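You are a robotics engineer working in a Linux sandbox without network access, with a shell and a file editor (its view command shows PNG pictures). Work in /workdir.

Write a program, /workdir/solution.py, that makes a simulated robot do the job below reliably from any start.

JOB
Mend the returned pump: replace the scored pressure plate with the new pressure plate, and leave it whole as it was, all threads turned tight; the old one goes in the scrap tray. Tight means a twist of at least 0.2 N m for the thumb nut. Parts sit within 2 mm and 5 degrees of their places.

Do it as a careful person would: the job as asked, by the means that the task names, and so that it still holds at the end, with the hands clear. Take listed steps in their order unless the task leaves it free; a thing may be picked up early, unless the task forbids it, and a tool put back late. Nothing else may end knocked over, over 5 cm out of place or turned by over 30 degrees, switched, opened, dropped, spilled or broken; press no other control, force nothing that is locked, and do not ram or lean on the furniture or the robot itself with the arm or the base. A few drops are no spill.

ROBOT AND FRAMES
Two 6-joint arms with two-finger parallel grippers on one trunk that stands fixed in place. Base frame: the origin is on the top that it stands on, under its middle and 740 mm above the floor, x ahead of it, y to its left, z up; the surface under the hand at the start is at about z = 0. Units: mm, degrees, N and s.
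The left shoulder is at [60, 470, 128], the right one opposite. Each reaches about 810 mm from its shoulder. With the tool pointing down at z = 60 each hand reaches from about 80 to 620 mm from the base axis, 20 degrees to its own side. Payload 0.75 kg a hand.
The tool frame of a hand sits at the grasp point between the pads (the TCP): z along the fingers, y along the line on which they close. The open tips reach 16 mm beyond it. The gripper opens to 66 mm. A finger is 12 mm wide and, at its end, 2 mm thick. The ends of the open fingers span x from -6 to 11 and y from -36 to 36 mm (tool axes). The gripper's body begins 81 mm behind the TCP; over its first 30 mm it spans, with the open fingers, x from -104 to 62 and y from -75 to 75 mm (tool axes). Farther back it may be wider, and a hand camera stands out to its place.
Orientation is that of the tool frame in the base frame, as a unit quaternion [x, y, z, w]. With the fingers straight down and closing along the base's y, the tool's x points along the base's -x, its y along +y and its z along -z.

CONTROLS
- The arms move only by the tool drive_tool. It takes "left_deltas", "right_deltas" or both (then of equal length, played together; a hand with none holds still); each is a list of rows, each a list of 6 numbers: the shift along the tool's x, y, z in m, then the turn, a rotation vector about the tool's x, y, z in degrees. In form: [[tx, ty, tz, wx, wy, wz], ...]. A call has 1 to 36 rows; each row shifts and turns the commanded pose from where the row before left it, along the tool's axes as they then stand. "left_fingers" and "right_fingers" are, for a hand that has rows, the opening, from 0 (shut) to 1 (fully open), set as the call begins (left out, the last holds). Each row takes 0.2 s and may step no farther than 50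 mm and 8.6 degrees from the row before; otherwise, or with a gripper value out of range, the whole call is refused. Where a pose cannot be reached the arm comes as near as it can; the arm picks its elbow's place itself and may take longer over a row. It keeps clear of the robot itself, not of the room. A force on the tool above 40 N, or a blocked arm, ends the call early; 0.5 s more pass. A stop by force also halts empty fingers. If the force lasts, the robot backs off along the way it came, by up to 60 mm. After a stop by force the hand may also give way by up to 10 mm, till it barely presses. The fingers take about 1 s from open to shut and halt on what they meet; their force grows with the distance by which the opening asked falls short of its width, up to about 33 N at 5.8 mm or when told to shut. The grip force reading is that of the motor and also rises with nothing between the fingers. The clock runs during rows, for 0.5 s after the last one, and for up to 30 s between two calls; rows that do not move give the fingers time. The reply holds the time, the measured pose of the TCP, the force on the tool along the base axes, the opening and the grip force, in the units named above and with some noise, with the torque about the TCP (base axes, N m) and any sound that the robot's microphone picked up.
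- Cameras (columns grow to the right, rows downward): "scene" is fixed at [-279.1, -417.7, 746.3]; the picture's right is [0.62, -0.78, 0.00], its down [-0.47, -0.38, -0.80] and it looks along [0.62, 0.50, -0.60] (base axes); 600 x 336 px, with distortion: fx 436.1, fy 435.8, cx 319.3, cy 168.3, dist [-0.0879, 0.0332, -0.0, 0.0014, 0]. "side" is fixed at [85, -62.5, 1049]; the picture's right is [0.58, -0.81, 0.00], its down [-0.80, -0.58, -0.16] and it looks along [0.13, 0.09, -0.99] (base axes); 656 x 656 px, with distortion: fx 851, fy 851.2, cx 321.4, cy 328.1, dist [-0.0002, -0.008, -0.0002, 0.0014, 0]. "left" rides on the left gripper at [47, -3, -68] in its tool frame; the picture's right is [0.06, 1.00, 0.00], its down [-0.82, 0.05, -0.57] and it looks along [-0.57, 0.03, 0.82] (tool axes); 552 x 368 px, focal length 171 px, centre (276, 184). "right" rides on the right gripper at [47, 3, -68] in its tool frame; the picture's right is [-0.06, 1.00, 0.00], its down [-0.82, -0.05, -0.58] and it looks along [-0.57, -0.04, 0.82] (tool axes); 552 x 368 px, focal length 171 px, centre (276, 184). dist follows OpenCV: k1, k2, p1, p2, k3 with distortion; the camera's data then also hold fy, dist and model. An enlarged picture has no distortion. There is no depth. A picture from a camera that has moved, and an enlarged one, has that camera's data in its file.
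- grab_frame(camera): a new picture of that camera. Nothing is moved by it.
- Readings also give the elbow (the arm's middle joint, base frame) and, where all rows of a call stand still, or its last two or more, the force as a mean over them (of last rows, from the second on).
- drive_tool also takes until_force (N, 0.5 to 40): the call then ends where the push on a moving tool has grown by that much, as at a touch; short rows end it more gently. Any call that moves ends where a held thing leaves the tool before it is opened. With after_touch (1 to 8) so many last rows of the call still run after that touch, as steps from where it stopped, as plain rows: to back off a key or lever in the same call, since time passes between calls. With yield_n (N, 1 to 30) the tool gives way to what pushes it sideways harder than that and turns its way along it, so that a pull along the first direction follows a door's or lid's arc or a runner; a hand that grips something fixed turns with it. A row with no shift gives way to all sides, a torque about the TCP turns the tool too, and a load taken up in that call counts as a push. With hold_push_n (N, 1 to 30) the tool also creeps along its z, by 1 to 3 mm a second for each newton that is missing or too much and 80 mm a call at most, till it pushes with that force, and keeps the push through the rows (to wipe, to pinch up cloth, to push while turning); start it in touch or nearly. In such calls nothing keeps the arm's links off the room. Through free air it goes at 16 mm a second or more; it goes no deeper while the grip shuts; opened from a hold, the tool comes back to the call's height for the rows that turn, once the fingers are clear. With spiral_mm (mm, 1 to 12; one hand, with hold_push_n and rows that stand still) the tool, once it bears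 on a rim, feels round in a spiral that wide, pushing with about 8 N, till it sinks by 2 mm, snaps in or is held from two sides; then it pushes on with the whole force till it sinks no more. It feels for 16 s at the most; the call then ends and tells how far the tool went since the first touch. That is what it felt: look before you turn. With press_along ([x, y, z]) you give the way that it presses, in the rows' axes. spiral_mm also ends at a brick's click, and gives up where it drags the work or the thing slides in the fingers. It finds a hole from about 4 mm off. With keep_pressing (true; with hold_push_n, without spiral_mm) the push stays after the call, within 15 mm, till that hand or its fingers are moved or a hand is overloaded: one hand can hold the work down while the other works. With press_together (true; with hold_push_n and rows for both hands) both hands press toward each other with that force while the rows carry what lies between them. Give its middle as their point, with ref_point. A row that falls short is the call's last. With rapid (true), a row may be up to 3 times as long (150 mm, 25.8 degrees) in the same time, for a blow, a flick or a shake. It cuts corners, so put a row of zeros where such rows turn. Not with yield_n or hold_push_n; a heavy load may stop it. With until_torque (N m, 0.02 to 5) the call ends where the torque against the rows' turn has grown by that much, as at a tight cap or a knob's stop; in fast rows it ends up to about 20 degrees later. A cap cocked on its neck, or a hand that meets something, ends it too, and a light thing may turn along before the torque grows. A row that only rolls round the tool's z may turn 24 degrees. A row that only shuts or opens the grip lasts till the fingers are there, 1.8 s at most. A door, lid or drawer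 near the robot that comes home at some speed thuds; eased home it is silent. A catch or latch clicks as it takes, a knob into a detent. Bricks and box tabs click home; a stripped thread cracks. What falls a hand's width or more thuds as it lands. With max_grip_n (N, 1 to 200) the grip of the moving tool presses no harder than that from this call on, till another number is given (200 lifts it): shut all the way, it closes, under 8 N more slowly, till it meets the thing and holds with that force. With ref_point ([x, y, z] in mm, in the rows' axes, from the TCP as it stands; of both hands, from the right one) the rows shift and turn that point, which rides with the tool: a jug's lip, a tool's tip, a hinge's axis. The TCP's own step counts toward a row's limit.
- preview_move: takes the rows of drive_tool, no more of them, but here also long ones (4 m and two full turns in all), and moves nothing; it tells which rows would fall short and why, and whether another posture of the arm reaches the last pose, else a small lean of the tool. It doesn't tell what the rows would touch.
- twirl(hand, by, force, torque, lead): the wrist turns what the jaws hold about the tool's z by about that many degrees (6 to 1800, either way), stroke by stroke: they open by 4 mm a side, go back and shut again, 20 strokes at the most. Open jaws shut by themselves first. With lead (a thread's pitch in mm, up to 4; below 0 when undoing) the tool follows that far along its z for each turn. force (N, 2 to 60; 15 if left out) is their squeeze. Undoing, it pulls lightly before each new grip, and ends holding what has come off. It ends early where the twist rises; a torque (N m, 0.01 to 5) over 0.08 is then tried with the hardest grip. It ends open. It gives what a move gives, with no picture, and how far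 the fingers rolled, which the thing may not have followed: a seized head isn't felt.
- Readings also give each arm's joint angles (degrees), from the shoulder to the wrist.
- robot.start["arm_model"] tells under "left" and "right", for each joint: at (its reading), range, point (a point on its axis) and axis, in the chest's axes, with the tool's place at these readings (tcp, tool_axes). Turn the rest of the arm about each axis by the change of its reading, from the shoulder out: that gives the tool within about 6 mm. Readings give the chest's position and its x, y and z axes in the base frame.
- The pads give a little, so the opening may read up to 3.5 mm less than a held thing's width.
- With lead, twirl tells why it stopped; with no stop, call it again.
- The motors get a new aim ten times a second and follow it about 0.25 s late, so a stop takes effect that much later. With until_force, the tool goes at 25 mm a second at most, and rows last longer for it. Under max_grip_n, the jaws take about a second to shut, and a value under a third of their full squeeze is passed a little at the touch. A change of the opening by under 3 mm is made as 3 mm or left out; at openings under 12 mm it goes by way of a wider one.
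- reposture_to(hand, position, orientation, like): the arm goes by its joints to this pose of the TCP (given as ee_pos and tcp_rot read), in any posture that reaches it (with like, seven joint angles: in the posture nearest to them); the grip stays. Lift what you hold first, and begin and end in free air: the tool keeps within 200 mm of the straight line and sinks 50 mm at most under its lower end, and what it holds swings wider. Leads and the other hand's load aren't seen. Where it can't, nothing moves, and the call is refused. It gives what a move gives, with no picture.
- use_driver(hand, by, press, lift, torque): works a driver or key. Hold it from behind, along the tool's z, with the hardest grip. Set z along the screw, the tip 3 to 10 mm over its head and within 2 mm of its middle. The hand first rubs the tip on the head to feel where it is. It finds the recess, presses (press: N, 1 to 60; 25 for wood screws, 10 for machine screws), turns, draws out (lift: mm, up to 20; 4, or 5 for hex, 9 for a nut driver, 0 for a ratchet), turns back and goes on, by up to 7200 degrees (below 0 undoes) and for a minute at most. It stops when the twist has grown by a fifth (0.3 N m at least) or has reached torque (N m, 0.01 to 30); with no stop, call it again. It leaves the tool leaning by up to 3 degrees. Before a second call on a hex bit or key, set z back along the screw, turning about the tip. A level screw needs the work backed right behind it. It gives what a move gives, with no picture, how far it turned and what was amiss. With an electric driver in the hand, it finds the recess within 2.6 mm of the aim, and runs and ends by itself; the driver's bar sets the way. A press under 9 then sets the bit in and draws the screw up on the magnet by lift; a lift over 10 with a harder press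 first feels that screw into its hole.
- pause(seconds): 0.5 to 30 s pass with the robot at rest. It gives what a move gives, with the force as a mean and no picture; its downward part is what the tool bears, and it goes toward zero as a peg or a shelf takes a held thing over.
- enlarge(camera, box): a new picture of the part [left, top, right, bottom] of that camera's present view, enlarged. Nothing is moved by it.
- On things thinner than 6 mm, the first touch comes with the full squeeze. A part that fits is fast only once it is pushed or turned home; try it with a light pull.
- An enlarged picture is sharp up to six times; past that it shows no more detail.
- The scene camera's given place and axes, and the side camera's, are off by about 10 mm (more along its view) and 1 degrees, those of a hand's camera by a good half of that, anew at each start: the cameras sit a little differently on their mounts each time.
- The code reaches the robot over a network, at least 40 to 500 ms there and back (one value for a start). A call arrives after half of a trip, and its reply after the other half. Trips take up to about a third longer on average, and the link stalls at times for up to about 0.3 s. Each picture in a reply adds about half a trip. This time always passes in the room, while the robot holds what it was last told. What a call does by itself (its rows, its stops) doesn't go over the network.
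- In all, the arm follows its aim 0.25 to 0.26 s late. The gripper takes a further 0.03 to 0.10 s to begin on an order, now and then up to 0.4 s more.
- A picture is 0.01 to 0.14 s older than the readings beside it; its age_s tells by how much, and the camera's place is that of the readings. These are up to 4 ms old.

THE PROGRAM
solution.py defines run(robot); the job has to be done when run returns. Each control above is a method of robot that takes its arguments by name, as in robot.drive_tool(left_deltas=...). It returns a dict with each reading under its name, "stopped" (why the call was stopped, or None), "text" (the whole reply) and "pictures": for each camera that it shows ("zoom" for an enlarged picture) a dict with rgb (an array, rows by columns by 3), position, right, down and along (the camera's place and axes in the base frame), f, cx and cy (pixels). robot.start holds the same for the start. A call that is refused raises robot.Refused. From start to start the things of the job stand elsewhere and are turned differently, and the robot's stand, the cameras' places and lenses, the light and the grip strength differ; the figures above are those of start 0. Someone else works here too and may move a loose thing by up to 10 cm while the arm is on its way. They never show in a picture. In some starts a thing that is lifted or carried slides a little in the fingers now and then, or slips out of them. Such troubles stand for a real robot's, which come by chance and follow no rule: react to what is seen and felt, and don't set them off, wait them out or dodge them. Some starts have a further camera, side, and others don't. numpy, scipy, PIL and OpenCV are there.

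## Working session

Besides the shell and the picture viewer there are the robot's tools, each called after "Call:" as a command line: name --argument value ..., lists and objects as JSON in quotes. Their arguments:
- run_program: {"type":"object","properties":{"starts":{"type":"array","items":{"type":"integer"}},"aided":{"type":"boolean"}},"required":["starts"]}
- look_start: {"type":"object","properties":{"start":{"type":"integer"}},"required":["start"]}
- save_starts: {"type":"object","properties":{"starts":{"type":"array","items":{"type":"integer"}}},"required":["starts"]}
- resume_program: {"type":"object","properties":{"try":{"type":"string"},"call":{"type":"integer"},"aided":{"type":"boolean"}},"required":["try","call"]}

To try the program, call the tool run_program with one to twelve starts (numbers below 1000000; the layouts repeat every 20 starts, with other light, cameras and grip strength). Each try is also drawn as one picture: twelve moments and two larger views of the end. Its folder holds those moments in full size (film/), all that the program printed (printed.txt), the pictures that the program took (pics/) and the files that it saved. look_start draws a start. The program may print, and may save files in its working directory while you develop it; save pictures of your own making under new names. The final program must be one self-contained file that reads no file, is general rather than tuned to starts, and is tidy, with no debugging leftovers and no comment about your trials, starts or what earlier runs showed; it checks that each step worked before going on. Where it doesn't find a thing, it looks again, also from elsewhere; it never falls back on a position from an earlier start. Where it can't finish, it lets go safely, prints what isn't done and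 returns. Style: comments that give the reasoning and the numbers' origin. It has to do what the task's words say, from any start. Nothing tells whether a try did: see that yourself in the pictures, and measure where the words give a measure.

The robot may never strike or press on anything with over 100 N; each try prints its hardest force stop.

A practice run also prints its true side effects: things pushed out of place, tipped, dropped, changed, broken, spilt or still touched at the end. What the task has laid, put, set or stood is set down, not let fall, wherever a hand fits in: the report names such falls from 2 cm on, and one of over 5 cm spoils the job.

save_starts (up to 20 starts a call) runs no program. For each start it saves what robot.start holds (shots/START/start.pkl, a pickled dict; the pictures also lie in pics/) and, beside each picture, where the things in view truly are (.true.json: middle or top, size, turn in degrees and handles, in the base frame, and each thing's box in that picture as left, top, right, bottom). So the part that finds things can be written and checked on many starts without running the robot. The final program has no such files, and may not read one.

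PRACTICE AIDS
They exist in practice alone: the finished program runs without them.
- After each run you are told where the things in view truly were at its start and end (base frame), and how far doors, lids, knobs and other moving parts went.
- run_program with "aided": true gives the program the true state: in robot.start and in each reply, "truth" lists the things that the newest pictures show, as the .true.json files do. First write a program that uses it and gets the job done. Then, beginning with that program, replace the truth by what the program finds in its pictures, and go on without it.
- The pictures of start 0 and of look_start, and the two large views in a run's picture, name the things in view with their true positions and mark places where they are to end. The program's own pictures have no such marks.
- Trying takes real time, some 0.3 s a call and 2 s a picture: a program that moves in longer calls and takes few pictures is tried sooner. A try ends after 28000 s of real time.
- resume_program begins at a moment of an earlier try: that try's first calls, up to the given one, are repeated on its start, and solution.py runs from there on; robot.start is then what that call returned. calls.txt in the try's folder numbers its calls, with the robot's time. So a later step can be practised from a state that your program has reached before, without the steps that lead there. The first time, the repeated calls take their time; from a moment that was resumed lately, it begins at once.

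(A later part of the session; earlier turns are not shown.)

```bash
cd /workdir; cat src/c_vision.py src/d_parts.py
```

```text
# ---------------------------------------------------------------- seeing

MAX_SLIDE = 80      # pixels


def disc(size):
    return cv2.getStructuringElement(cv2.MORPH_ELLIPSE, (size, size))


class View:
    """A picture without distortion, where its camera is thought to be, and the bodies that block it."""

    def __init__(self, picture, camera, white, bodies=()):
        self.rgb, self.f, self.camera = picture["rgb"], picture["f"], camera
        self.centre = np.array([picture["cx"], picture["cy"]]) - 0.5
        self.size = np.array(self.rgb.shape[1::-1])
        self.covered = np.zeros(self.rgb.shape[:2], np.uint8)
        for corners in bodies:
            self.cover(corners)
        self.white = white
        self.find_slopes()
        self.rough = np.hypot(*(norm(slope, axis=2) for slope in self.slopes_at(1.2))) > 3 + 1.5 * self.grain
        # Colours are log ratios against the pale bench, which takes out exposure and cast.
        red, green, blue = np.log((cv2.blur(self.rgb, (3, 3)) + 8.0) / (white + 8.0)).transpose(2, 0, 1)
        self.tints = (red + green + blue) / 3, red - green, green - blue

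    def find_slopes(self):
        self.slopes = self.slopes_at(0.8)
        # Most of a picture is flat, so its median slope is the camera's grain.
        self.grain = max(0.6, float(np.median(norm(self.slopes[0][::4, ::4], axis=2))))
        # For eight directions, how much each pixel looks like an edge across it (-1 to 1).
        du, dv = self.slopes_at(1.5)
        uu, vv, uv = (du * du).sum(2), (dv * dv).sum(2), (du * dv).sum(2)
        gain = (self.covered == 0) / (uu + vv + (3 + 1.3 * self.grain) ** 2)
        self.edge_maps = np.array([np.pad(((uu - vv) * np.cos(a) + 2 * uv * np.sin(a)) * gain, MAX_SLIDE)
                                   for a in np.arange(8) * np.pi / 4], np.float32)

    def blue_as_black(self):
        """The view with blued steel plain black: its highlights and the chinks in a coil would pass for edges."""
        view = copy.copy(self)
        grey = np.clip(self.rgb / self.white @ [300, 0, -165], 0, 255).astype(np.uint8)
        view.rgb = np.dstack([cv2.morphologyEx(grey, cv2.MORPH_OPEN, disc(5))] * 3)
        view.find_slopes()
        return view

    def slopes_at(self, blur):
        smooth = cv2.GaussianBlur(self.rgb.astype(np.float32), (0, 0), blur)
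        return cv2.Scharr(smooth, -1, 1, 0) / 32, cv2.Scharr(smooth, -1, 0, 1) / 32

    def project(self, points):
        local = apply(inv(self.camera), points)
        return local[..., :2] / np.maximum(local[..., 2:], 1e-3) * self.f + self.centre

    def ground(self, pixels, z):
        """Where the rays through some pixels meet the level z."""
        flat = (pixels - self.centre) / self.f
        rays = flat @ self.camera[:3, :2].T + self.camera[:3, 2]
        return self.camera[:3, 3] + rays * abs((z - self.camera[2, 3]) / (rays[..., 2:] + 1e-9))

    def scale(self, point):
        """Pixels per mm at a point."""
        return self.f / max(apply(inv(self.camera), point)[2], 30)

    def cover(self, points):
        """Leave out the part of the picture that a convex body takes up."""
        hull = cv2.convexHull(np.clip(self.project(points), -2e4, 2e4).astype(np.int32))
        cv2.fillConvexPoly(self.covered, hull, 1)
        cv2.polylines(self.covered, [hull], True, 1, 9)

    def sample(self, image, pixels):
        index = np.clip(pixels + 0.5, 0, self.size - 1).astype(int)
        return image[index[..., 1], index[..., 0]]

    def shows(self, pixels):
        return ((pixels > 3) & (pixels < self.size - 4)).all(-1) & (self.sample(self.covered, pixels) == 0)

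    def outline(self, shape, pose, others=()):
        """A shape's edge samples that nothing hides: own points, pixels, and normals in the picture."""
        eye = self.camera[:3, 3]
        edges = shape.outline(apply(inv(pose), eye))
        for other, place in others:
            edges = edges[~other.hides(apply(inv(place) @ pose, edges[:, :3]), apply(inv(place), eye), 0.8)]
        pixels = self.project(apply(pose, edges[:, :3]))
        along = self.project(apply(pose, edges[:, :3] + 0.01 * edges[:, 3:])) - pixels
        along /= norm(along, axis=1, keepdims=True) + 1e-12
        return edges[:, :3], pixels, along[:, ::-1] * [1, -1]

    def edges_near(self, pixels, normals, reach):
        """Offsets and weights of the picture's edges that cross each normal within reach pixels."""
        steps = np.arange(-np.ceil(reach) - 0.5, np.ceil(reach) + 0.6, 0.5)
        along = normals[:, ::-1] * [-1, 1]
        places = (pixels[:, None] + steps[:, None] * normals[:, None]).astype(np.float32)
        du, dv = (sum(cv2.remap(slope, places + np.float32(side * along[:, None]), None, cv2.INTER_CUBIC)
                      for side in (-0.8, 0.8)) / 2 for slope in self.slopes)
        across, askew = (norm(du * d[:, None, :1] + dv * d[:, None, 1:], axis=2) for d in (normals, along))
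        before, here, after = across[:, :-2], across[:, 1:-1], across[:, 2:]
        peak = (here > before) & (here >= after) & (here > 2.5 * self.grain) & (askew[:, 1:-1] < 0.7 * here)
        offsets = steps[1:-1] + peak * 0.25 * (before - after) / np.minimum(before - 2 * here + after, -1e-6)
        return offsets, peak * here / (here + 5 * self.grain)


def camera_of(picture):
    return frame(nearest_rotation([picture["right"], picture["down"], picture["along"]]), picture["position"])


def fit(sights, pose, spread, others=(), reaches=(6, 4, 2.5, 1.5), pivot=None):
    """Move a pose until its shape's edges lie on the pictures' edges.

    sights: pairs of view and shape. spread: how far the pose may be off, as shift and
    turn in the frame pivot (the pose itself if left out); 0 holds that freedom fast.
    reaches: search widths in pixels, coarse to fine. Gives the pose and the share of
    the visible outline that was found in the pictures.
    """
    pivot = pose if pivot is None else pivot
    own, spread = inv(pivot) @ pose, np.asarray(spread, float)
    free = np.nonzero(spread)[0]
    change, share = np.zeros(6), 0.0
    for reach in reaches:
        samples = []
        for view, shape in sights:
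            points, pixels, normals = view.outline(shape, pivot @ motion(change) @ own, others)
            keep = view.shows(pixels)
            if keep.any():
                samples.append((view, points[keep], pixels[keep], normals[keep]))
        if sum(len(s[1]) for s in samples) < 12:
            return pose, 0.0
        offsets, weights = (np.vstack(part) for part in zip(*[v.edges_near(p, n, reach) for v, _, p, n in samples]))

        def shifts(six):
            now = pivot @ motion(six) @ own
            return np.concatenate([((v.project(apply(now, x)) - p) * n).sum(1) for v, x, p, n in samples])

        slope = np.array([shifts(change + 0.01 * np.eye(6)[k]) / 0.01 for k in free]).T
        step, rows = np.zeros(len(free)), np.arange(len(slope))
        for width in reach * np.array([0.6, 0.45, 0.35, 0.3]):
            misses = offsets - (slope @ step)[:, None]
            pull = weights / (1 + (misses / width) ** 2)
            best = pull.argmax(1)
            # Neighbouring samples err together, so each counts as good to 1 px only.
            weighted = slope.T * pull[rows, best] / max(1.0, width ** 2)
            step += np.linalg.solve(weighted @ slope + np.diag(spread[free] ** -2),
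                                    weighted @ misses[rows, best] - (change[free] + step) / spread[free] ** 2)
        change[free] += step
        misses = offsets - (slope @ step)[:, None]
        share = float(((weights > 0) * np.exp(-0.5 * (misses / 0.7) ** 2)).max(1).mean())
    return pivot @ motion(change) @ own, share


def slide(view, shape, pose, reach, others=()):
    """Slide a shape level, by up to reach mm, to where it fits the picture best."""
    points, pixels, normals = view.outline(shape, pose, others)
    keep = ((pixels > 0) & (pixels < view.size - 1)).all(1)
    if keep.sum() < 12:
        return pose, -1.0
    middle = apply(pose, points[keep].mean(0))
    reach = min(int(reach * view.scale(middle)), MAX_SLIDE)
    span = 2 * reach + 1
    directions = np.round(np.arctan2(normals[keep, 1], normals[keep, 0]) * 8 / np.pi).astype(int) % 8
    score = np.zeros((span, span), np.float32)
    for (u, v), k in zip(np.round(pixels[keep]).astype(int) + MAX_SLIDE - reach, directions):
        score += view.edge_maps[k, v:v + span, u:u + span]
    shift = np.array(np.unravel_index(score.argmax(), score.shape))[::-1] - reach
    return at(*(view.ground(view.project(middle) + shift, middle[2]) - middle)) @ pose, float(score.max() / len(keep))


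def best_of(results):
    return max(results, key=lambda result: result[1], default=(None, 0.0))


def leading(results, count, spacing=0.0):
    """The poses with the best scores, no two of them nearer than spacing."""
    kept = []
    for pose, _ in sorted(results, key=lambda result: -result[1]):
        if len(kept) < count and all(norm(pose[:3, 3] - other[:3, 3]) >= spacing for other in kept):
            kept.append(pose)
    return kept


# ---------------------------------------------------------------- the loose things
# Colour tests take a pixel's lightness, redness and yellowness (View.tints).

def brass(light, red, yellow):
    return (yellow > 0.5) | (light > -0.3) & (yellow > 0.15) | (light > 0.1)    # it may glare white


def burnt(light, red, yellow):
    return (light < -0.5) & (red > 0.1) & (red < 0.7) & (yellow < 0.6)


def blued(light, red, yellow):
    return (light < -0.4) & (yellow < -0.15)


def pale(light, red, yellow):
    return (light > -0.9) & (abs(red) < 0.2) & (abs(yellow) < 0.25)


def scarlet(light, red, yellow):
    return (red > 0.5) & (yellow < 0.4)


@dataclasses.dataclass(eq=False)
class Part:
    """A loose thing. Its frame has the origin in the middle of its foot."""
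    name: str
    shape: Shape
    core: Shape             # the edges that look the same however it is turned
    period: float           # the turn after which it looks the same; 0 if it is round
    colour: object
    face: np.ndarray        # where that colour shows
    radius: float
    height: float
    width: float = 0.0      # where the fingers take it
    grip: float = 0.0       # the fingertips' height over its foot
    seat: np.ndarray = None     # its place in the pump's frame
    entry: float = 0.0      # the height at which its foot meets the stud, boss or dowels
    pose: np.ndarray = None     # where it was last seen
    fitted: bool = False

    def box(self, pose, margin):
        reach = self.radius + margin
        return apply(pose, np.vstack([circle(reach, z, 12)[:, :3] for z in (0, self.height)]))

    def grasp(self, pose, yaw):
        """The tool's pose for taking it from above with the hand at that yaw."""
        return pose @ at(z=self.grip + TIP, yaw=yaw - yaw_of(pose)) @ DOWN

    def turned(self, pose):
        """The turns of a pose that a search has to try."""
        angular = self.period and self.core is self.shape
        return [pose @ at(yaw=yaw) for yaw in np.arange(24) * self.period / 24] if angular else [pose]

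    def plain(self, view):
        return view.blue_as_black() if self.colour is blued else view

    def locate(self, view, guesses, reach, others=(), tilt=1.0, tries=3):
        """Its pose within reach mm of one of the guesses, and how well that fits."""
        view = self.plain(view)
        slid = [slide(view, self.core, pose, reach, others) for guess in guesses for pose in self.turned(guess)]
        spread, results = [3, 3, 3, tilt, tilt, 3 * bool(self.period)], []
        for pose in leading(slid, tries, reach / 6):
            pose, _ = fit([(view, self.core)], pose, spread, others, (4, 3))
            if self.core is not self.shape:
                pose, _ = best_of([slide(view, self.shape, pose @ at(yaw=yaw), 0, others)
                                   for yaw in np.arange(-self.period / 2, self.period / 2, 2)])
            pose, share = fit([(view, self.shape)], pose, spread, others, (3, 2, 1.5))
            _, pixels, _ = view.outline(Shape([self.face], [], self.shape.solids), pose, others)
            pixels = pixels[view.shows(pixels)]
            if len(pixels) > 8 and view.sample(self.colour(*view.tints), pixels).mean() > 0.5:
                results.append((pose, share))
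        return best_of(results)

    def search(self, view, z, allowed):
        """Its likeliest pose anywhere in a picture, with its foot at the level z."""
        marks = view.rough & ndimage.binary_dilation(self.colour(*view.tints)) & (view.covered == 0)
        spots = view.ground(np.argwhere(marks)[:, ::-1], z + self.height / 2)
        cells, counts = np.unique(np.round(spots[:, :2] / 40) * 40, axis=0, return_counts=True)
        guesses = [at(x, y, z) for x, y in cells[counts > 8] if -50 < x < 550 and abs(y) < 550]
        plain = self.plain(view)
        slid = [slide(plain, self.core, pose, max(30, self.radius * 0.8))
                for guess in guesses for pose in self.turned(guess)[::2]]
        found = leading([result for result in slid if allowed(result[0])], 3, self.radius / 2)
        return best_of([self.locate(view, [at(z=dz) @ pose for dz in (-8, 0, 8)], 10, tries=1) for pose in found])


def make_nut(side):
    return Part("thumb nut", NUT, NUT_CORE, 18, brass, circle(8.5, 15.9), radius=13, height=16, width=25.5, grip=3,
                seat=at(0, side * STUD_Y, DECK + COVER_EAR), entry=STUD_TOP)


def make_plate(name, colour):
    return Part(name, PLATE, PLATE_CORE, 180, colour, circle(18, PLATE_FACE), radius=29, height=PLATE_TOP,
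                width=24, grip=13, seat=at(z=DECK), entry=DOWEL_TOP)


def make_cover():
    return Part("cover", COVER, COVER_CORE, 180, pale, circle(30, COVER_EAR), radius=65, height=COVER_TOP,
                width=40, grip=COVER_EAR + 3, seat=at(z=DECK), entry=STUD_TOP)


def make_top():
    """The cover with both nuts on it, by which the closed pump is found."""
    nuts = NUT_CORE.shifted(0, STUD_Y, COVER_EAR) + NUT_CORE.shifted(0, -STUD_Y, COVER_EAR)
    return dataclasses.replace(make_cover(), shape=COVER + nuts)


def make_spring():
    return Part("plate spring", SPRING, SPRING, 360, blued, circle(15.6, 13), radius=17, height=SPRING_HEIGHT,
                width=34, grip=3.5, seat=at(z=DECK + PLATE_FACE), entry=DECK + PLATE_TOP)


def make_ring():
    return Part("backing ring", RING, RING, 0, pale, circle(16, 8), radius=20, height=8, width=40, grip=1.8,
                seat=at(z=DECK + PLATE_FACE + SPRING_HEIGHT), entry=DECK + PLATE_TOP)


def make_tray():
    return Part("scrap tray", TRAY, TRAY, 180, scarlet, circle(45, TRAY_RIM / 2), radius=85, height=TRAY_RIM)
```

```bash
cd /workdir; cat src/e_arm.py src/f_bench.py
```

```text
# ---------------------------------------------------------------- the arms

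JOINTS = [0, 1, 3, 4, 5, 6]     # the third of the seven readings is no joint on this arm
FULL_OPENING = 66.0
ROLL_LIMIT = 165.0              # the wrist rolls 175 degrees either way
MAX_SAG = np.array([2, 8, 6, 3, 4, 0.5])    # trailing by more than this is no sag but an obstacle


class Arm:
    """One arm with its hand camera.

    The motors' readings miss the true pose by millimetres and degrees, so all poses
    here are in a world frame tied to the pump: each sight of the pump refines a model
    of joint offsets that turns readings into such poses.
    """

    def __init__(self, robot, side):
        self.robot, self.side = robot, side
        model = robot.start["arm_model"][side]
        chest = frame(nearest_rotation(robot.start["chest axes"]), robot.start["chest position"])
        self.zero = np.array(model["at"])[JOINTS]
        self.limits = np.array(model["range"])[JOINTS]
        self.points = apply(chest, np.array(model["point"])[JOINTS])
        axes = np.array(model["axis"])[JOINTS] @ chest[:3, :3].T
        self.axes = axes / norm(axes, axis=1, keepdims=True)
        self.tool = chest @ frame(nearest_rotation(model["tool_axes"]), model["tcp"])
        # The last joint rolls the tool about its own z: make that exact.
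        self.points[5] = self.tool[:3, 3]
        self.axes[5] = self.tool[:3, 2] * np.sign(self.axes[5] @ self.tool[:3, 2])
        self.lens = robot.start["pictures"][side]
        self.mount = inv(self.tool) @ camera_of(self.lens)
        colours = self.lens["rgb"].reshape(-1, 3)
        self.white = np.median(colours[colours[:, 1] >= np.percentile(colours[:, 1], 70)], axis=0)
        self.errors = np.zeros(10)      # six joint offsets, then shift and yaw of the stand
        self.remainder = np.zeros(6)    # what the model left unexplained at the last sight
        self.sightings = []
        self.calibrated = False
        self.read(robot.start)
        self.restart()
        self.adrift = False

    # -- kinematics

    def chain(self, joints):
        """The tool's pose for joint angles, and its change per degree of each joint."""
        pose, points, axes = np.eye(4), [], []
        for point, axis, angle in zip(self.points, self.axes, joints - self.zero):
            points.append(apply(pose, point))
            axes.append(pose[:3, :3] @ axis)
            turn = cv2.Rodrigues(axis * np.radians(angle))[0]
            pose = pose @ frame(turn, point - turn @ point)
        pose = pose @ self.tool
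        return pose, np.c_[np.radians(np.cross(axes, pose[:3, 3] - points)), axes].T

    def stand(self, errors):
        middle = at(250, 50)    # turning about the work area keeps yaw and shift apart
        return middle @ at(*errors[6:]) @ inv(middle)

    def pose_at(self, joints):
        return moved(self.stand(self.errors) @ self.chain(joints + self.errors[:6])[0], self.remainder)

    @property
    def pose(self):
        return self.pose_at(self.joints)

    @property
    def shoulder(self):
        return self.stand(self.errors) @ at(*self.points[1])

    def solve(self, goal, start=None):
        """The joint angles for a pose, or None if it is out of reach."""
        goal = inv(self.stand(self.errors)) @ moved(goal, -self.remainder)
        joints = (self.joints if start is None else start) + self.errors[:6]
        for _ in range(30):
            pose, rates = self.chain(joints)
            miss = gap(pose, goal)
            if norm(miss) < 0.01:
                joints = wrap(joints - self.errors[:6])
                inside = (joints > self.limits[:, 0] + 4) & (joints < self.limits[:, 1] - 4)
                return joints if inside.all() and abs(joints[3]) < 90 else None
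            step = np.linalg.solve(rates.T @ rates + 1e-4 * np.eye(6), rates.T @ miss)
            joints = joints + step * min(1, 20 / abs(step).max())
        return None

    def leaning(self, goal, start=None):
        """The joint angles for a pose, with the tool leaning outward if the arm is too short for it."""
        out = (goal[:2, 3] - self.shoulder[:2, 3]) / apart(goal, self.shoulder)
        for lean in range(0, 45, 4):
            joints = self.solve(moved(goal, np.r_[0, 0, 0, lean * out[1], -lean * out[0], 0]), start)
            if joints is not None and joints[2] > 15:       # a straight elbow has no grip on the radius
                return joints
        raise Trouble("a place is out of the %s arm's reach" % self.side)

    def yaw_for(self, place, roll):
        """The hand's yaw over a place when the wrist is at that roll."""
        out = place[:2, 3] - self.shoulder[:2, 3]
        yaw = np.degrees(np.arctan2(out[1], out[0]))
        return yaw + roll - self.leaning(at(*place[:3, 3], yaw) @ DOWN)[5]

    def learn(self, pose):
        """Take in that the tool was seen to be at this pose."""
        self.sightings.append((self.joints, pose))
        kept = []
        for joints, seen in self.sightings[::-1]:
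            if all(abs(joints - other).max() > 3 for other, _ in kept):
                kept.append((joints, seen))
        self.sightings = kept[:16][::-1]
        spread = np.array([0.6, 0.6, 0.9, 2.5, 2.5, 3, 40, 40, 1.5, 5])   # the wrist joints err most

        def misfit(errors):
            stand = self.stand(errors)
            return np.concatenate([gap(stand @ self.chain(joints + errors[:6])[0], seen) / ([0.3] * 3 + [0.2] * 3)
                                   for joints, seen in self.sightings] + [errors / spread])

        for _ in range(3):
            misses = misfit(self.errors)
            slope = np.array([(misfit(self.errors + 0.01 * e) - misses) / 0.01 for e in np.eye(10)]).T
            self.errors = self.errors - np.linalg.lstsq(slope, misses, rcond=None)[0]
        self.remainder = np.zeros(6)
        self.remainder = gap(self.pose, pose)

    # -- readings

    def read(self, reply):
        self.opening = reply[self.side + "_gripper_width"]
        self.force = np.array(reply.get(self.side + "_mean force", reply[self.side + "_wrist_force"]))
        # The angles come in steps of 0.1 degree, nearly 1 mm; the TCP's position is finer.
        joints = np.array(reply[self.side + "_joint angles"])[JOINTS]
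        pose, rates = self.chain(joints)
        miss = np.array(reply[self.side + "_ee_pos"]) - pose[:3, 3]
        self.joints = joints + rates[:3].T @ np.linalg.solve(rates[:3] @ rates[:3].T + 0.5 * np.eye(3), miss)

    def restart(self):
        """After a stop the controller aims about where the arm is, with the slack unknown."""
        self.aim, self.adrift = self.joints.copy(), True
        self.way = np.zeros(6)          # the way each joint was last driven
        self.sag = np.zeros(6)          # aim less reading, in the middle of the slack

    def slack(self, joints):
        """How far each joint trails its aim, from sweeps to and fro; the shoulder's friction grows with its load."""
        return np.array([0.12, np.clip(0.56 + 0.007 * joints[1], 0.35, 0.9), 0.27, 0.05, 0.1, 0.18])

    # -- moving

    def drive(self, aims, **options):
        """Aim at some joint angles, a row each; tells whether until_torque ended that."""
        poses = [self.chain(aim)[0] for aim in [self.aim, *aims]]
        rows = [(vector(inv(a) @ b) / [1000, 1000, 1000, 1, 1, 1]).round(7).tolist() for a, b in zip(poses, poses[1:])]
        reply = self.robot.drive_tool(**{self.side + "_deltas": rows}, **options)
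        self.read(reply)
        self.aim = aims[-1]
        if reply["stopped"]:
            self.restart()
            if "until_torque" not in options or "torque" not in reply["stopped"]:
                raise Trouble(reply["stopped"])
        return bool(reply["stopped"])

    def play(self, path, **options):
        """Drive through joint angles, leading every joint by its slack."""
        for first in range(0, len(path), 36):
            before = last = self.joints
            aims = [self.aim]
            for joints in path[first:first + 36]:
                moves = abs(joints - last) > 0.02
                self.way = np.where(moves, np.sign(joints - last), self.way)
                last = np.where(moves, joints, last)
                aims.append(np.where(moves, joints + self.sag + self.way * self.slack(joints), aims[-1]))
            if self.drive(aims[1:], **options):
                return True
            trail = self.aim - self.joints - self.way * self.slack(self.joints)
            self.sag = np.clip(np.where(last != before, trail, self.sag), -MAX_SAG, MAX_SAG)
        return False

    def route(self, start, end, pace=24.0, straight=True):
        """Rows of joint angles at up to pace mm each, on a line or else joint by joint."""
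        poses = [self.pose_at(joints) for joints in np.linspace(start, end, 9)]
        steps = np.array([gap(a, b) for a, b in zip(poses, poses[1:])]) * 8
        # Easing in and out makes the middle rows half as long again as the mean.
        count = int(1.5 * max(norm(steps[:, :3], axis=1).max() / pace, norm(steps[:, 3:], axis=1).max() / 6)) + 1
        shares = np.linspace(0, 1, count + 1)[1:]
        path = []
        for share in shares * shares * (3 - 2 * shares):
            joints = start + share * (end - start)
            exact = self.solve(moved(poses[0], share * gap(poses[0], poses[-1])), joints) if straight else None
            path.append(joints if exact is None else exact)
        return path

    def go(self, goal, pace=24.0, straight=True):
        path = self.route(self.joints, self.leaning(goal), pace, straight)
        self.play(path + path[-1:] * (len(path) > 2))

    def nudge(self, goal, point):
        """One small step toward a pose, exact above all for the level place of a point of the tool.

        A big joint that has to turn round lands least surely, so the wrist takes over where it can.
        """
        here = self.pose @ at(*point)
        rates = np.array([gap(here, self.pose_at(self.joints + 0.1 * e) @ at(*point)) / 0.1 for e in np.eye(6)]).T
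        weight = 1 / np.array([0.15, 0.15, 0.6, 0.3, 0.3, 0.25])
        rates, miss = rates * weight[:, None], gap(here, goal @ at(*point)) * weight
        choices = []
        for used in itertools.product((0, 1), (0, 1), (0, 1), (1,), (1,), (0, 1)):
            step = np.linalg.lstsq(rates * used, miss, rcond=None)[0] * used
            bother = np.where(step * self.way > 0, 0.3, 1.0) * [2, 4, 3, 0, 0, 0.7] @ used
            choices.append((step, -np.sum((rates @ step - miss) ** 2) - bother))
        step = best_of(choices)[0]
        self.play([self.joints + step * min(1, 3 / max(abs(step).max(), 1e-6))])

    def settle(self, goal, within, point=(0, 0, TIP), height=1.0):
        """Nudge until a point of the tool is that near its place; tells whether it got there."""
        for attempt in range(14):
            miss = gap(self.pose @ at(*point), goal @ at(*point)) / (1 + attempt / 20)
            if norm(miss[:2]) < within and abs(miss[2]) < height and norm(miss[3:]) < 0.3 + within:
                return True
            self.nudge(goal, point)
            if norm(self.force) > 28:
                break
        return False

    def lower(self, goal):
        """Go straight down to a pose, or till something bears the hand; gives the height left.

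        Friction alone shows as some newtons, so a touch is a push together with a stall.
        """
        top = left = self.pose[2, 3] - goal[2, 3]
        sag = self.sag
        for _ in range(25):
            step = min(left, 3.0 if top - left < 8 or left < 12 else 7.0)
            self.go(at(z=left - step) @ goal, 4)
            before, left = left, self.pose[2, 3] - goal[2, 3]
            dlog('    lower', round(step, 1), gap(goal, self.pose), self.force)  #DEV
            if left < 0.5 or self.force[2] > (10 if before - left < 0.4 * step else 20):
                break
        self.relax(sag)
        return left

    def relax(self, sag):
        """Stop pressing: aim where the arm is, given its sag in free air."""
        self.sag, self.way = sag, np.zeros(6)
        self.drive(list(np.linspace(self.aim, self.joints + sag, 3)[1:]))

    def fingers(self, opening):
        self.drive([self.aim], **{self.side + "_fingers": min(1.0, opening / FULL_OPENING)})

    def roll(self, angle, opening, pace=21.0, **options):
        """Set the fingers, give them time, and roll the wrist alone to an angle."""
        count = int(abs(angle - self.joints[5]) / pace) + 1
        path = [np.r_[self.joints[:5], roll] for roll in np.linspace(self.joints[5], angle, count + 1)]
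        stopped = self.play(path[:1] + path, **{self.side + "_fingers": opening / FULL_OPENING}, **options)
        if opening and self.adrift:
            # A free wrist has no sag in its roll, so it shows where the controller aims.
            self.aim[5], self.sag[5], self.adrift = self.joints[5] + self.way[5] * self.slack(self.joints)[5], 0, False
        return stopped

    def mean_twist(self, count):
        """The torque about the upright; one reading scatters by 0.025 N m."""
        return np.mean([self.robot.pause(seconds=0.5)[self.side + "_moment"][2] for _ in range(count)])

    # -- looking

    def look(self, points=None, most=4.0):
        """A picture from the hand, enlarged up to most times round some points of the world."""
        fingers = [apply(self.pose, finger_hull(self.opening, side)) for side in (1, -1)]
        return self.picture(self.pose @ self.mount, points, most, fingers)

    def look_round(self):
        """A picture of all that shows above the fingers: 47 degrees to each side."""
        return self.look(apply(self.pose @ self.mount, [(-106, -107, 100), (106, 30, 100)]))

    def picture(self, camera, points, most, bodies=()):
        size = np.array(self.lens["rgb"].shape[1::-1])
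        low, high = np.zeros(2), size
        if points is not None:
            local = apply(inv(camera), points)
            pixels = local[:, :2] / np.maximum(local[:, 2:], 10) * self.lens["f"] + [self.lens["cx"], self.lens["cy"]]
            low, high = np.clip(pixels.min(0), 0, size), np.clip(pixels.max(0), 0, size)
        # Keep the picture's own shape exactly, so that the pixels stay square.
        unit = size // np.gcd(*size)
        span = np.minimum(np.ceil(max(((high - low) / unit).max(), size[0] / unit[0] / most)) * unit, size)
        corner = np.clip(np.round((low + high - span) / 2), 0, size - span)
        reply = self.robot.enlarge(camera=self.side, box=[int(value) for value in np.r_[corner, corner + span]])
        return View(reply["pictures"]["zoom"], camera, self.white, bodies)

    def find_camera(self):
        """Find how the camera sits on its mount from the fingers' outline at two openings."""
        sights = []
        tips = [(x, y, z) for x, z in ((20, TIP), (-15, -5)) for y in (-45, 45)]
        for opening, points in ((24, None), (FULL_OPENING, tips), (FULL_OPENING, None)):
            if abs(self.opening - opening) > 1:
                self.fingers(opening)
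            sights.append((self.picture(self.mount, points, 3), finger_edges(self.opening)))
        guesses = [slide(*sights[-1], at(*(depth * self.mount[:3, 2])), 16) for depth in range(-24, 25, 2)]
        tool, share = best_of([fit(sights, guess, [5, 5, 5, 0.6, 0.6, 0.6], reaches=(8, 5, 3, 2, 1.5))
                               for guess in leading(guesses, 4)])
        dlog('camera', self.side, round(share, 2), vector(tool))  #DEV
        if share > 0.6:
            self.mount = inv(tool) @ self.mount
        return share > 0.6


# ---------------------------------------------------------------- the bench

CELL = 5.0


def depth_in(mask):
    return ndimage.distance_transform_edt(mask) * CELL


class Bench:
    """A map of where the bench was seen bare, and of how high things stand on it."""

    def __init__(self):
        self.x, self.y = np.mgrid[-150:750:CELL, -700:700:CELL]
        self.bare = np.zeros(self.x.shape, bool)
        self.mapped = False
        self.furnish([])

    def cells(self, points):
        index = np.round((np.asarray(points)[..., :2] - [self.x[0, 0], self.y[0, 0]]) / CELL).astype(int)
        return tuple(np.moveaxis(np.clip(index, 0, np.array(self.x.shape) - 1), -1, 0))

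    def distance(self, x, y):
        return np.hypot(self.x - x, self.y - y)

    def add(self, view):
        """Mark the wide plain stretches that a picture shows; the gaps in a drawing are too small."""
        plain = ~ndimage.binary_dilation(view.rough, iterations=2) & pale(*view.tints)
        pixels = view.project(np.dstack([self.x, self.y, 0 * self.x]))
        patches, _ = ndimage.label(depth_in(view.shows(pixels) & view.sample(plain, pixels)) > 18)
        wide = (np.bincount(patches.ravel()) > 100)[patches] & (patches > 0)
        if wide.any():
            self.bare |= depth_in(~wide) <= 22

    def surrounds(self, pose, radius):
        """Whether there is bare bench beside a place, as there is not beside a drawing on the leaflet."""
        return self.bare[self.cells(apply(pose, circle(radius + 25, 0)[:, :3]))].mean() > 0.15

    def furnish(self, posts):
        """Work out the heights, given the known things as upright posts (x, y, radius, top)."""
        # What else is there is the leaflet, which leans back: 265 mm up over 135 mm.
        heights = np.minimum(2 * depth_in(~self.bare), 240) * self.mapped
        taken = ~self.bare
        for x, y, radius, top in posts:
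            inside = self.distance(x, y) <= radius + CELL / 2
            heights, taken = np.maximum(heights, inside * top), taken | inside
        self.room = depth_in(~taken)
        self.tight, self.safe = (cv2.dilate(np.where(heights > 0, heights + margin, -10), disc(size))
                                 for size, margin in ((3, 5), (9, 18)))

    def crowding(self, points):
        """A cost for how near some points come to things."""
        cells = self.cells(points)
        return sum(weight * np.clip(heights[cells] - points[..., 2], 0, 10).sum(-1)
                   for weight, heights in ((10, self.tight), (1, self.safe)))

    def clears(self, points):
        return (points[..., 2] >= np.maximum(self.safe[self.cells(points)], 18)).all()
```

```bash
cd /workdir; sed -n 1,330p src/g_job.py
```

```text
# ---------------------------------------------------------------- the job

REACH = 550.0           # from the shoulder, with the fingers down and the elbow still bent
HIGH = 280.0            # at this height the fingers pass over everything on the bench
SEEN = 0.45             # this share of an outline tells a thing from chance edges
PUMP_SEEN = 0.52
PITCH = 1.25            # of the M8 studs
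THREAD = 8.0            # a nut rises this far from its seat until it is free
SNUG = 0.12             # N m: well above what a free nut takes
TIGHT = 0.31            # N m: the 0.2 asked for, and a margin for the readings
TIGHT_ENOUGH = 0.25     # where the pads slip before that


class Job:
    def __init__(self, robot):
        self.robot = robot
        self.arms = [Arm(robot, "left"), Arm(robot, "right")]
        self.arm = None             # the one at work; the other keeps out of its way
        self.bench = Bench()
        self.pump = None
        self.nuts = [make_nut(1), make_nut(-1)]
        self.cover, self.ring, self.spring, self.tray = make_cover(), make_ring(), make_spring(), make_tray()
        self.old, self.new = make_plate("scored plate", burnt), make_plate("new plate", brass)
        self.stack = [self.old, self.spring, self.ring, self.cover] + self.nuts
        self.parts = self.stack + [self.new, self.tray]
        self.held = None
        self.grasp = None           # the held part's pose in the tool frame

    # -- the scene

    def seat(self, part):
        return self.pump @ part.seat

    def on_pump(self, part):
        return apart(part.pose, self.seat(part)) < 8 and part.pose[2, 3] > DECK - 5

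    def posts(self):
        """The known things as upright posts."""
        base = self.arms[0].stand(self.arms[0].errors)
        groups = [(base, [(0, 0, 55, 0, 100), (0, 0, 35, 0, 900)]),     # the trunk's pole
                  (self.pump, BODY.solids + [(x, y, 30, 0, 12) for x in (-24, 24) for y in (-61, -20, 20, 61)])]
        groups += [(arm.shoulder, [(0, 0, 110, 0, -90), (0, 0, 70, 0, 50)]) for arm in self.arms]
        rim = [(x, y, 4, 0, TRAY_RIM) for x, y in TRAY.edges[:, :2]] + [(0, 0, 60, 0, TRAY_FLOOR)]
        groups += [(part.pose, part.shape.solids or rim) for part in self.parts
                   if part.pose is not None and part is not self.held]
        return [(*apply(pose, (x, y, top))[:2], radius, pose[2, 3] + top)
                for pose, solids in groups for x, y, radius, _, top, *_ in solids]

    def in_front(self, part=None):
        """What may hide a part, or the pump."""
        others = [(self.held.shape, self.arm.pose @ self.grasp)] if self.held else []
        return others + [(other.shape, other.pose) for other in self.parts if other not in (part, self.held, self.tray)
                         and other.pose is not None and (part or other is not self.cover or not other.fitted)]

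    def sight(self, guess=None, view=None):
        """Look at the pump, and set the arm's model by where it shows."""
        arm = self.arm
        shape = BODY + COVER.shifted(z=DECK) if self.cover.fitted else BODY
        box = [(x, s * y, z) for x in (-55, 55) for s in (1, -1) for y, z in ((92, 0), (70, STUD_TOP))]
        view, others = view or arm.look(apply(self.pump, box)), self.in_front()
        seen, share = fit([(view, shape)], self.pump, [2, 2, 2, 1, 1, 1], others, pivot=arm.pose)
        if share < 0.65:
            guess = self.pump if guess is None else guess
            pivot = guess @ at(z=100)
            tilts = itertools.product((-4, 0, 4), repeat=3)
            slid = [slide(view, shape, pivot @ motion((0, 0, 0, *tilt)) @ at(z=-100), 25, others) for tilt in tilts]
            seen, share = best_of([(seen, share)] + [
                fit([(view, shape)], pose, [10, 10, 10, 3, 3, 3], others, (8, 5, 3, 2, 1.5), pivot)
                for pose in leading(slid, 8)])
        dlog('sight %.2f' % share, view.n, gap(arm.pose, self.pump @ inv(seen) @ arm.pose))  #DEV
        if share > PUMP_SEEN:
            arm.learn(self.pump @ inv(seen) @ arm.pose)
        return share > PUMP_SEEN

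    def need_sight(self):
        if not self.sight():
            raise Trouble("the pump does not show clearly")

    def survey(self):
        """Find the pump, tie both arms to it, and map the bench."""
        looks = []
        for arm in self.arms:
            for x in (300, 160):
                arm.go(at(x, np.sign(arm.shoulder[1, 3]) * 170, HIGH) @ DOWN, straight=False)
                arm.calibrated = arm.calibrated or arm.find_camera()
                looks.append((arm, arm.joints, arm.look_round()))
                self.bench.add(looks[-1][2])
        pose, share = best_of([self.spot_pump(view) for _, _, view in looks])
        if share < PUMP_SEEN:
            raise Trouble("the pump was not found")
        self.pump = at(*pose[:2, 3], yaw=wrap(yaw_of(pose), 180))
        dlog('pump', vector(self.pump))  #DEV
        for part in self.stack:
            part.pose, part.fitted = self.seat(part), True
        for arm in sorted(self.arms, key=lambda arm: -apart(arm.shoulder, self.pump)):
            self.use(arm)
            looks += self.tie()
        self.bench.bare[:] = False
        for arm, joints, view in looks:
            view.camera = arm.pose_at(joints) @ arm.mount
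            self.bench.add(view)
        for part in (self.tray, self.new):
            self.spot(part, [view for _, _, view in looks])
        known = [(self.pump, 105)] + [(part.pose, part.radius + 15) for part in (self.tray, self.new)]
        for pose, radius in known:
            if pose is not None:
                self.bench.bare |= self.bench.distance(*pose[:2, 3]) < radius
        self.bench.mapped = True
        dmap(self)  #DEV

    def spot_pump(self, view):
        """The closed pump's pose in a picture, by its cover."""
        pose, share = make_top().search(view, DECK, lambda pose: self.bench.surrounds(pose, 100))
        dlog('spot pump', view.n, round(share, 2), share and vector(pose))  #DEV
        return (pose @ at(z=-DECK), share) if share > PUMP_SEEN else (None, 0.0)

    def tie(self):
        """Look at the pump in several postures, so that the arm's joint offsets come apart."""
        arm, looks = self.arm, []
        way = (self.pump[:2, 3] - arm.shoulder[:2, 3]) / apart(self.pump, arm.shoulder)
        across = wrap(np.degrees(np.arctan2(way[1], way[0])) + 90, 180)     # the picture is widest this way
        for short, z, yaw in ((0, 240, 0), (80, 230, across), (0, 210, -2 * across), (40, 260, across), (0, 220, -across)):
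            radius = min(apart(self.pump, arm.shoulder), 580) - short
            if len(arm.sightings) < 3:
                arm.go(at(*(arm.shoulder[:2, 3] + radius * way), z, yaw) @ DOWN, straight=False)
                view = arm.look_round()
                guess = self.pump if arm.sightings else self.spot_pump(view)[0]
                if guess is not None:
                    self.sight(guess @ at(yaw=180 * (abs(wrap(yaw_of(guess) - yaw_of(self.pump))) > 90)), view)
                looks.append((arm, arm.joints, view))
        dlog('errors', arm.side, arm.errors)  #DEV
        if not arm.sightings:
            raise Trouble("the %s hand's camera does not find the pump" % arm.side)
        return looks

    def spot(self, part, views):
        """Search pictures for a part that stands on the bench; tells whether it is there."""
        def allowed(pose):
            twins = [other for other in self.nuts if other not in (part, self.held)]
            return self.bench.surrounds(pose, part.radius) and all(apart(pose, nut.pose) > 15 for nut in twins)

        results = [part.search(view, 0, allowed) for view in views]
        dlog('spot', part.name, [(v.n, round(s, 2), s and vector(p)[[0, 1, 2, 5]].round().tolist()) for v, (p, s) in zip(views, results)])  #DEV
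        pose, share = best_of(results)
        if share > SEEN:
            part.pose = at(*pose[:2, 3], yaw=yaw_of(pose))
        return share > SEEN

    def check(self, part, rises=(-3, 0, 3), tilt=1.0):
        """Look closely at a part where it should be; tells whether it is there."""
        view = self.arm.look(part.box(part.pose, 18))
        guesses = [at(z=rise) @ part.pose for rise in rises]
        pose, share = part.locate(view, guesses, 16, self.in_front(part), tilt)
        dlog('check', part.name, view.n, round(share, 2), share and gap(part.pose, pose), dtruth(self, part, pose))  #DEV
        if share > SEEN:
            part.pose = pose
        return share > SEEN

    def seek(self, part):
        """Look for a part that is not where it was: first round that place, then all over the bench."""
        stations = [] if part.pose is None else [at(*part.pose[:2, 3], 200, yaw) for yaw in (0, 90, -90)]
        stations += [at(x, y, HIGH, yaw) for y in (150, -150) for x, yaw in ((300, 0), (160, 0), (180, 90), (180, -90))]
        stations += [at(x, y, HIGH) for y in (-330, 330) for x in (330, 200)]
        for station in stations:
            if not self.held:
                self.use(self.arm_for(station))
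            if apart(station, self.arm.shoulder) < REACH + 30:
                self.travel(station @ DOWN, above=True)
                if self.spot(part, [self.arm.look_round()]):
                    return
        raise Trouble("the %s was not found" % part.name)

    # -- getting about

    def arm_for(self, place, toward=None):
        """An arm that reaches a place and, if there is a choice, the next one too."""
        def cost(arm):
            beyond = [max(0, apart(pose, arm.shoulder) - REACH) for pose in (place, place if toward is None else toward)]
            return beyond[0], beyond[1], arm is not self.arm
        return min(self.arms, key=cost)

    def use(self, arm):
        if arm is not self.arm:
            self.retire()
            self.arm = arm
        return arm

    def retire(self):
        self.travel(at(230, np.sign(self.arm.shoulder[1, 3]) * 430, HIGH) @ DOWN)

    def bulk(self, opening):
        """Points of the hand and of what it holds, in the tool frame."""
        points = hand_points(opening)
        if self.held:
            foot = [circle(self.held.radius * share, 0, 24)[:, :3] for share in (0.2, 0.5, 0.75, 1)]
            points = np.vstack([points, apply(self.grasp, np.vstack(foot))])
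        return points

    def travel(self, goal, above=False):
        """Up, across no higher than is safe, and (unless above) down to a pose."""
        arm, points = self.arm, self.bulk(self.arm.opening)
        self.bench.furnish(self.posts() + [(*self.pump[:2, 3], STUD_Y + 5, STUD_TOP)])
        for level in np.arange(0, HIGH + 30, 10):
            up, over = (arm.leaning(at(z=max(0, level - pose[2, 3])) @ pose) for pose in (arm.pose, goal))
            if all(self.bench.clears(apply(arm.pose_at(joints), points)) for joints in np.linspace(up, over, 40)):
                break
        dlog('travel', arm.side, goal[:3, 3], round(yaw_of(goal @ DOWN)), 'level', level)  #DEV
        legs = [(arm.joints, up, 16, True), (up, over, 28, False)] + [(over, arm.leaning(goal), 14, True)] * (not above)
        path = [joints for leg in legs if abs(leg[1] - leg[0]).max() > 0.05 for joints in arm.route(*leg)]
        arm.play(path + path[-1:])

    def handiest(self, poses, opening):
        """Of some poses for the tool, the one that leaves it most room, and the cost of that one."""
        points, costs = self.bulk(opening), []
        straight = self.arm.yaw_for(poses[0], 0)
        for pose in poses:
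            yaw = yaw_of(pose @ DOWN)
            # Yaw 0 keeps the bulky motor away from the trunk.
            costs.append(self.bench.crowding(apply(pose, points)) + abs(yaw) / 20 + 1e4 * (abs(wrap(yaw - straight)) > 155))
        return poses[int(np.argmin(costs))], min(costs)

    # -- taking and putting down

    def reach_for(self, part, toward):
        """Bring the open fingers round a part, following it if it has been moved."""
        opening = part.width + 14
        clear = at(z=part.height - part.grip + 16)
        for _ in range(5):
            if part.pose is None:
                self.seek(part)
            arm, expected = self.use(self.arm_for(part.pose, toward)), part.pose
            self.bench.furnish(self.posts())
            if part in self.nuts and self.on_pump(part):
                goal = part.grasp(expected, arm.yaw_for(expected, 5 - ROLL_LIMIT))
            else:
                # Only from its side does the camera see both of the cover's ears.
                turns = range(0, 360, 180 if part is self.cover else 15)
                goal, _ = self.handiest([part.grasp(expected, yaw_of(expected) + turn) for turn in turns], opening)
            arm.fingers(opening)
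            self.travel(clear @ goal)
            if self.on_pump(part):
                self.sight()
            if not self.check(part):
                self.seek(part)
            elif apart(part.pose, expected) < 10:
                yaw, expected = yaw_of(goal @ DOWN), part.pose
                arm.settle(at(z=-6) @ clear @ part.grasp(expected, yaw), 1.5, height=3)
                arm.go(at(z=2.5) @ part.grasp(expected, yaw), 6)
                if self.check(part) and apart(part.pose, expected) < 5 and arm.settle(part.grasp(part.pose, yaw), 0.7):
                    return
        raise Trouble("the fingers did not get round the %s" % part.name)

    def take(self, part, toward):
        self.reach_for(part, toward)
        arm, rise = self.arm, 20
        if self.on_pump(part):
            if part in self.nuts:
                self.unscrew(part)
            rise = part.entry + 8 - part.pose[2, 3]
        arm.fingers(0)
        self.held, self.grasp, part.fitted = part, inv(arm.pose) @ part.pose, False
        self.need_grip()
        arm.go(at(z=rise) @ arm.pose, 5)
        self.measure()

    def gripping(self, part):
        """The pads give by up to 3.5 mm."""
        return -4 < self.arm.opening - part.width < 2

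    def need_grip(self):
        if not self.gripping(self.held):
            raise Trouble("the %s is not in the fingers" % self.held.name)

    def measure(self):
        """See how the held part lies now: it can slide and swing between the pads."""
        arm, part = self.arm, self.held
        self.need_grip()
        view = arm.look(part.box(arm.pose @ self.grasp, 8))
        guesses = [arm.pose @ at(z=10) @ motion((0, 0, slip, 0, swing, 0)) @ at(z=-10) @ self.grasp
                   for slip in (-2, 0, 2, 4, 6) for swing in (-8, 0, 8)]
        pose, share = part.locate(view, guesses, 6, tilt=3, tries=4)
        dlog('measure', part.name, view.n, round(share, 2), arm.opening, share and gap(arm.pose @ self.grasp, pose), share and vector(inv(arm.pose) @ pose @ DOWN), dtruth(self, part, pose))  #DEV
        if share > SEEN:
            self.grasp = inv(arm.pose) @ pose

    def holding_at(self, pose, rise=0.0):
        """The tool's pose that puts the held part at a pose, or above it."""
        return at(z=rise) @ pose @ inv(self.grasp)

    def let_go(self):
        arm, part = self.arm, self.held
        part.pose = arm.pose @ self.grasp
        arm.fingers(part.width + 12)
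        self.held = None
        arm.go(at(z=part.height - part.grip + 18) @ arm.pose, 6)

    def set_down(self, place):
        """Lower the held part from just over a place till it stands, and let go."""
        self.measure()
        self.arm.settle(self.holding_at(place, 18), 3, height=3)
        self.arm.go(self.holding_at(place, 4), 6)
        if self.arm.lower(self.holding_at(place, -5)) > 10:
            self.bench.bare &= self.bench.distance(*place[:2, 3]) > self.held.radius
            raise Trouble("something lies under the %s" % self.held.name)
        self.let_go()

    def park(self, arms):
        """Stand the held part on a free place near the pump that all these arms reach."""
        part, bench = self.held, self.bench
        bench.furnish(self.posts())
        spans = {arm: bench.distance(*arm.shoulder[:2, 3]) for arm in self.arms}
        cost = bench.distance(*self.pump[:2, 3]) / 10 + np.maximum(part.radius + 40 - bench.room, 0)
        for arm, span in spans.items():
            if arm in arms:
                cost += 1e4 * (span > REACH - 10) + np.maximum(abs(span - 360) - 100, 0) / 5
            else:
                cost += 20 * (span < REACH + part.radius + 40)     # leave room for handing over
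        cost += 1e4 * (bench.room < part.radius + 12)
        choices = []
        for index in np.argsort(cost[::3, ::3], axis=None)[:80]:
            x, y, price = (grid[::3, ::3].flat[index] for grid in (bench.x, bench.y, cost))
            poses = [self.holding_at(at(x, y, 0, yaw)) for yaw in yaw_of(DOWN @ self.grasp) + np.arange(0, 360, 30)]
            goal, crowding = self.handiest(poses, part.width + 14)
            choices.append((goal @ self.grasp, -price - crowding))
        place, worth = best_of(choices)
        dlog('park', part.name, vector(place), worth)  #DEV
        if worth < -1e4:
```

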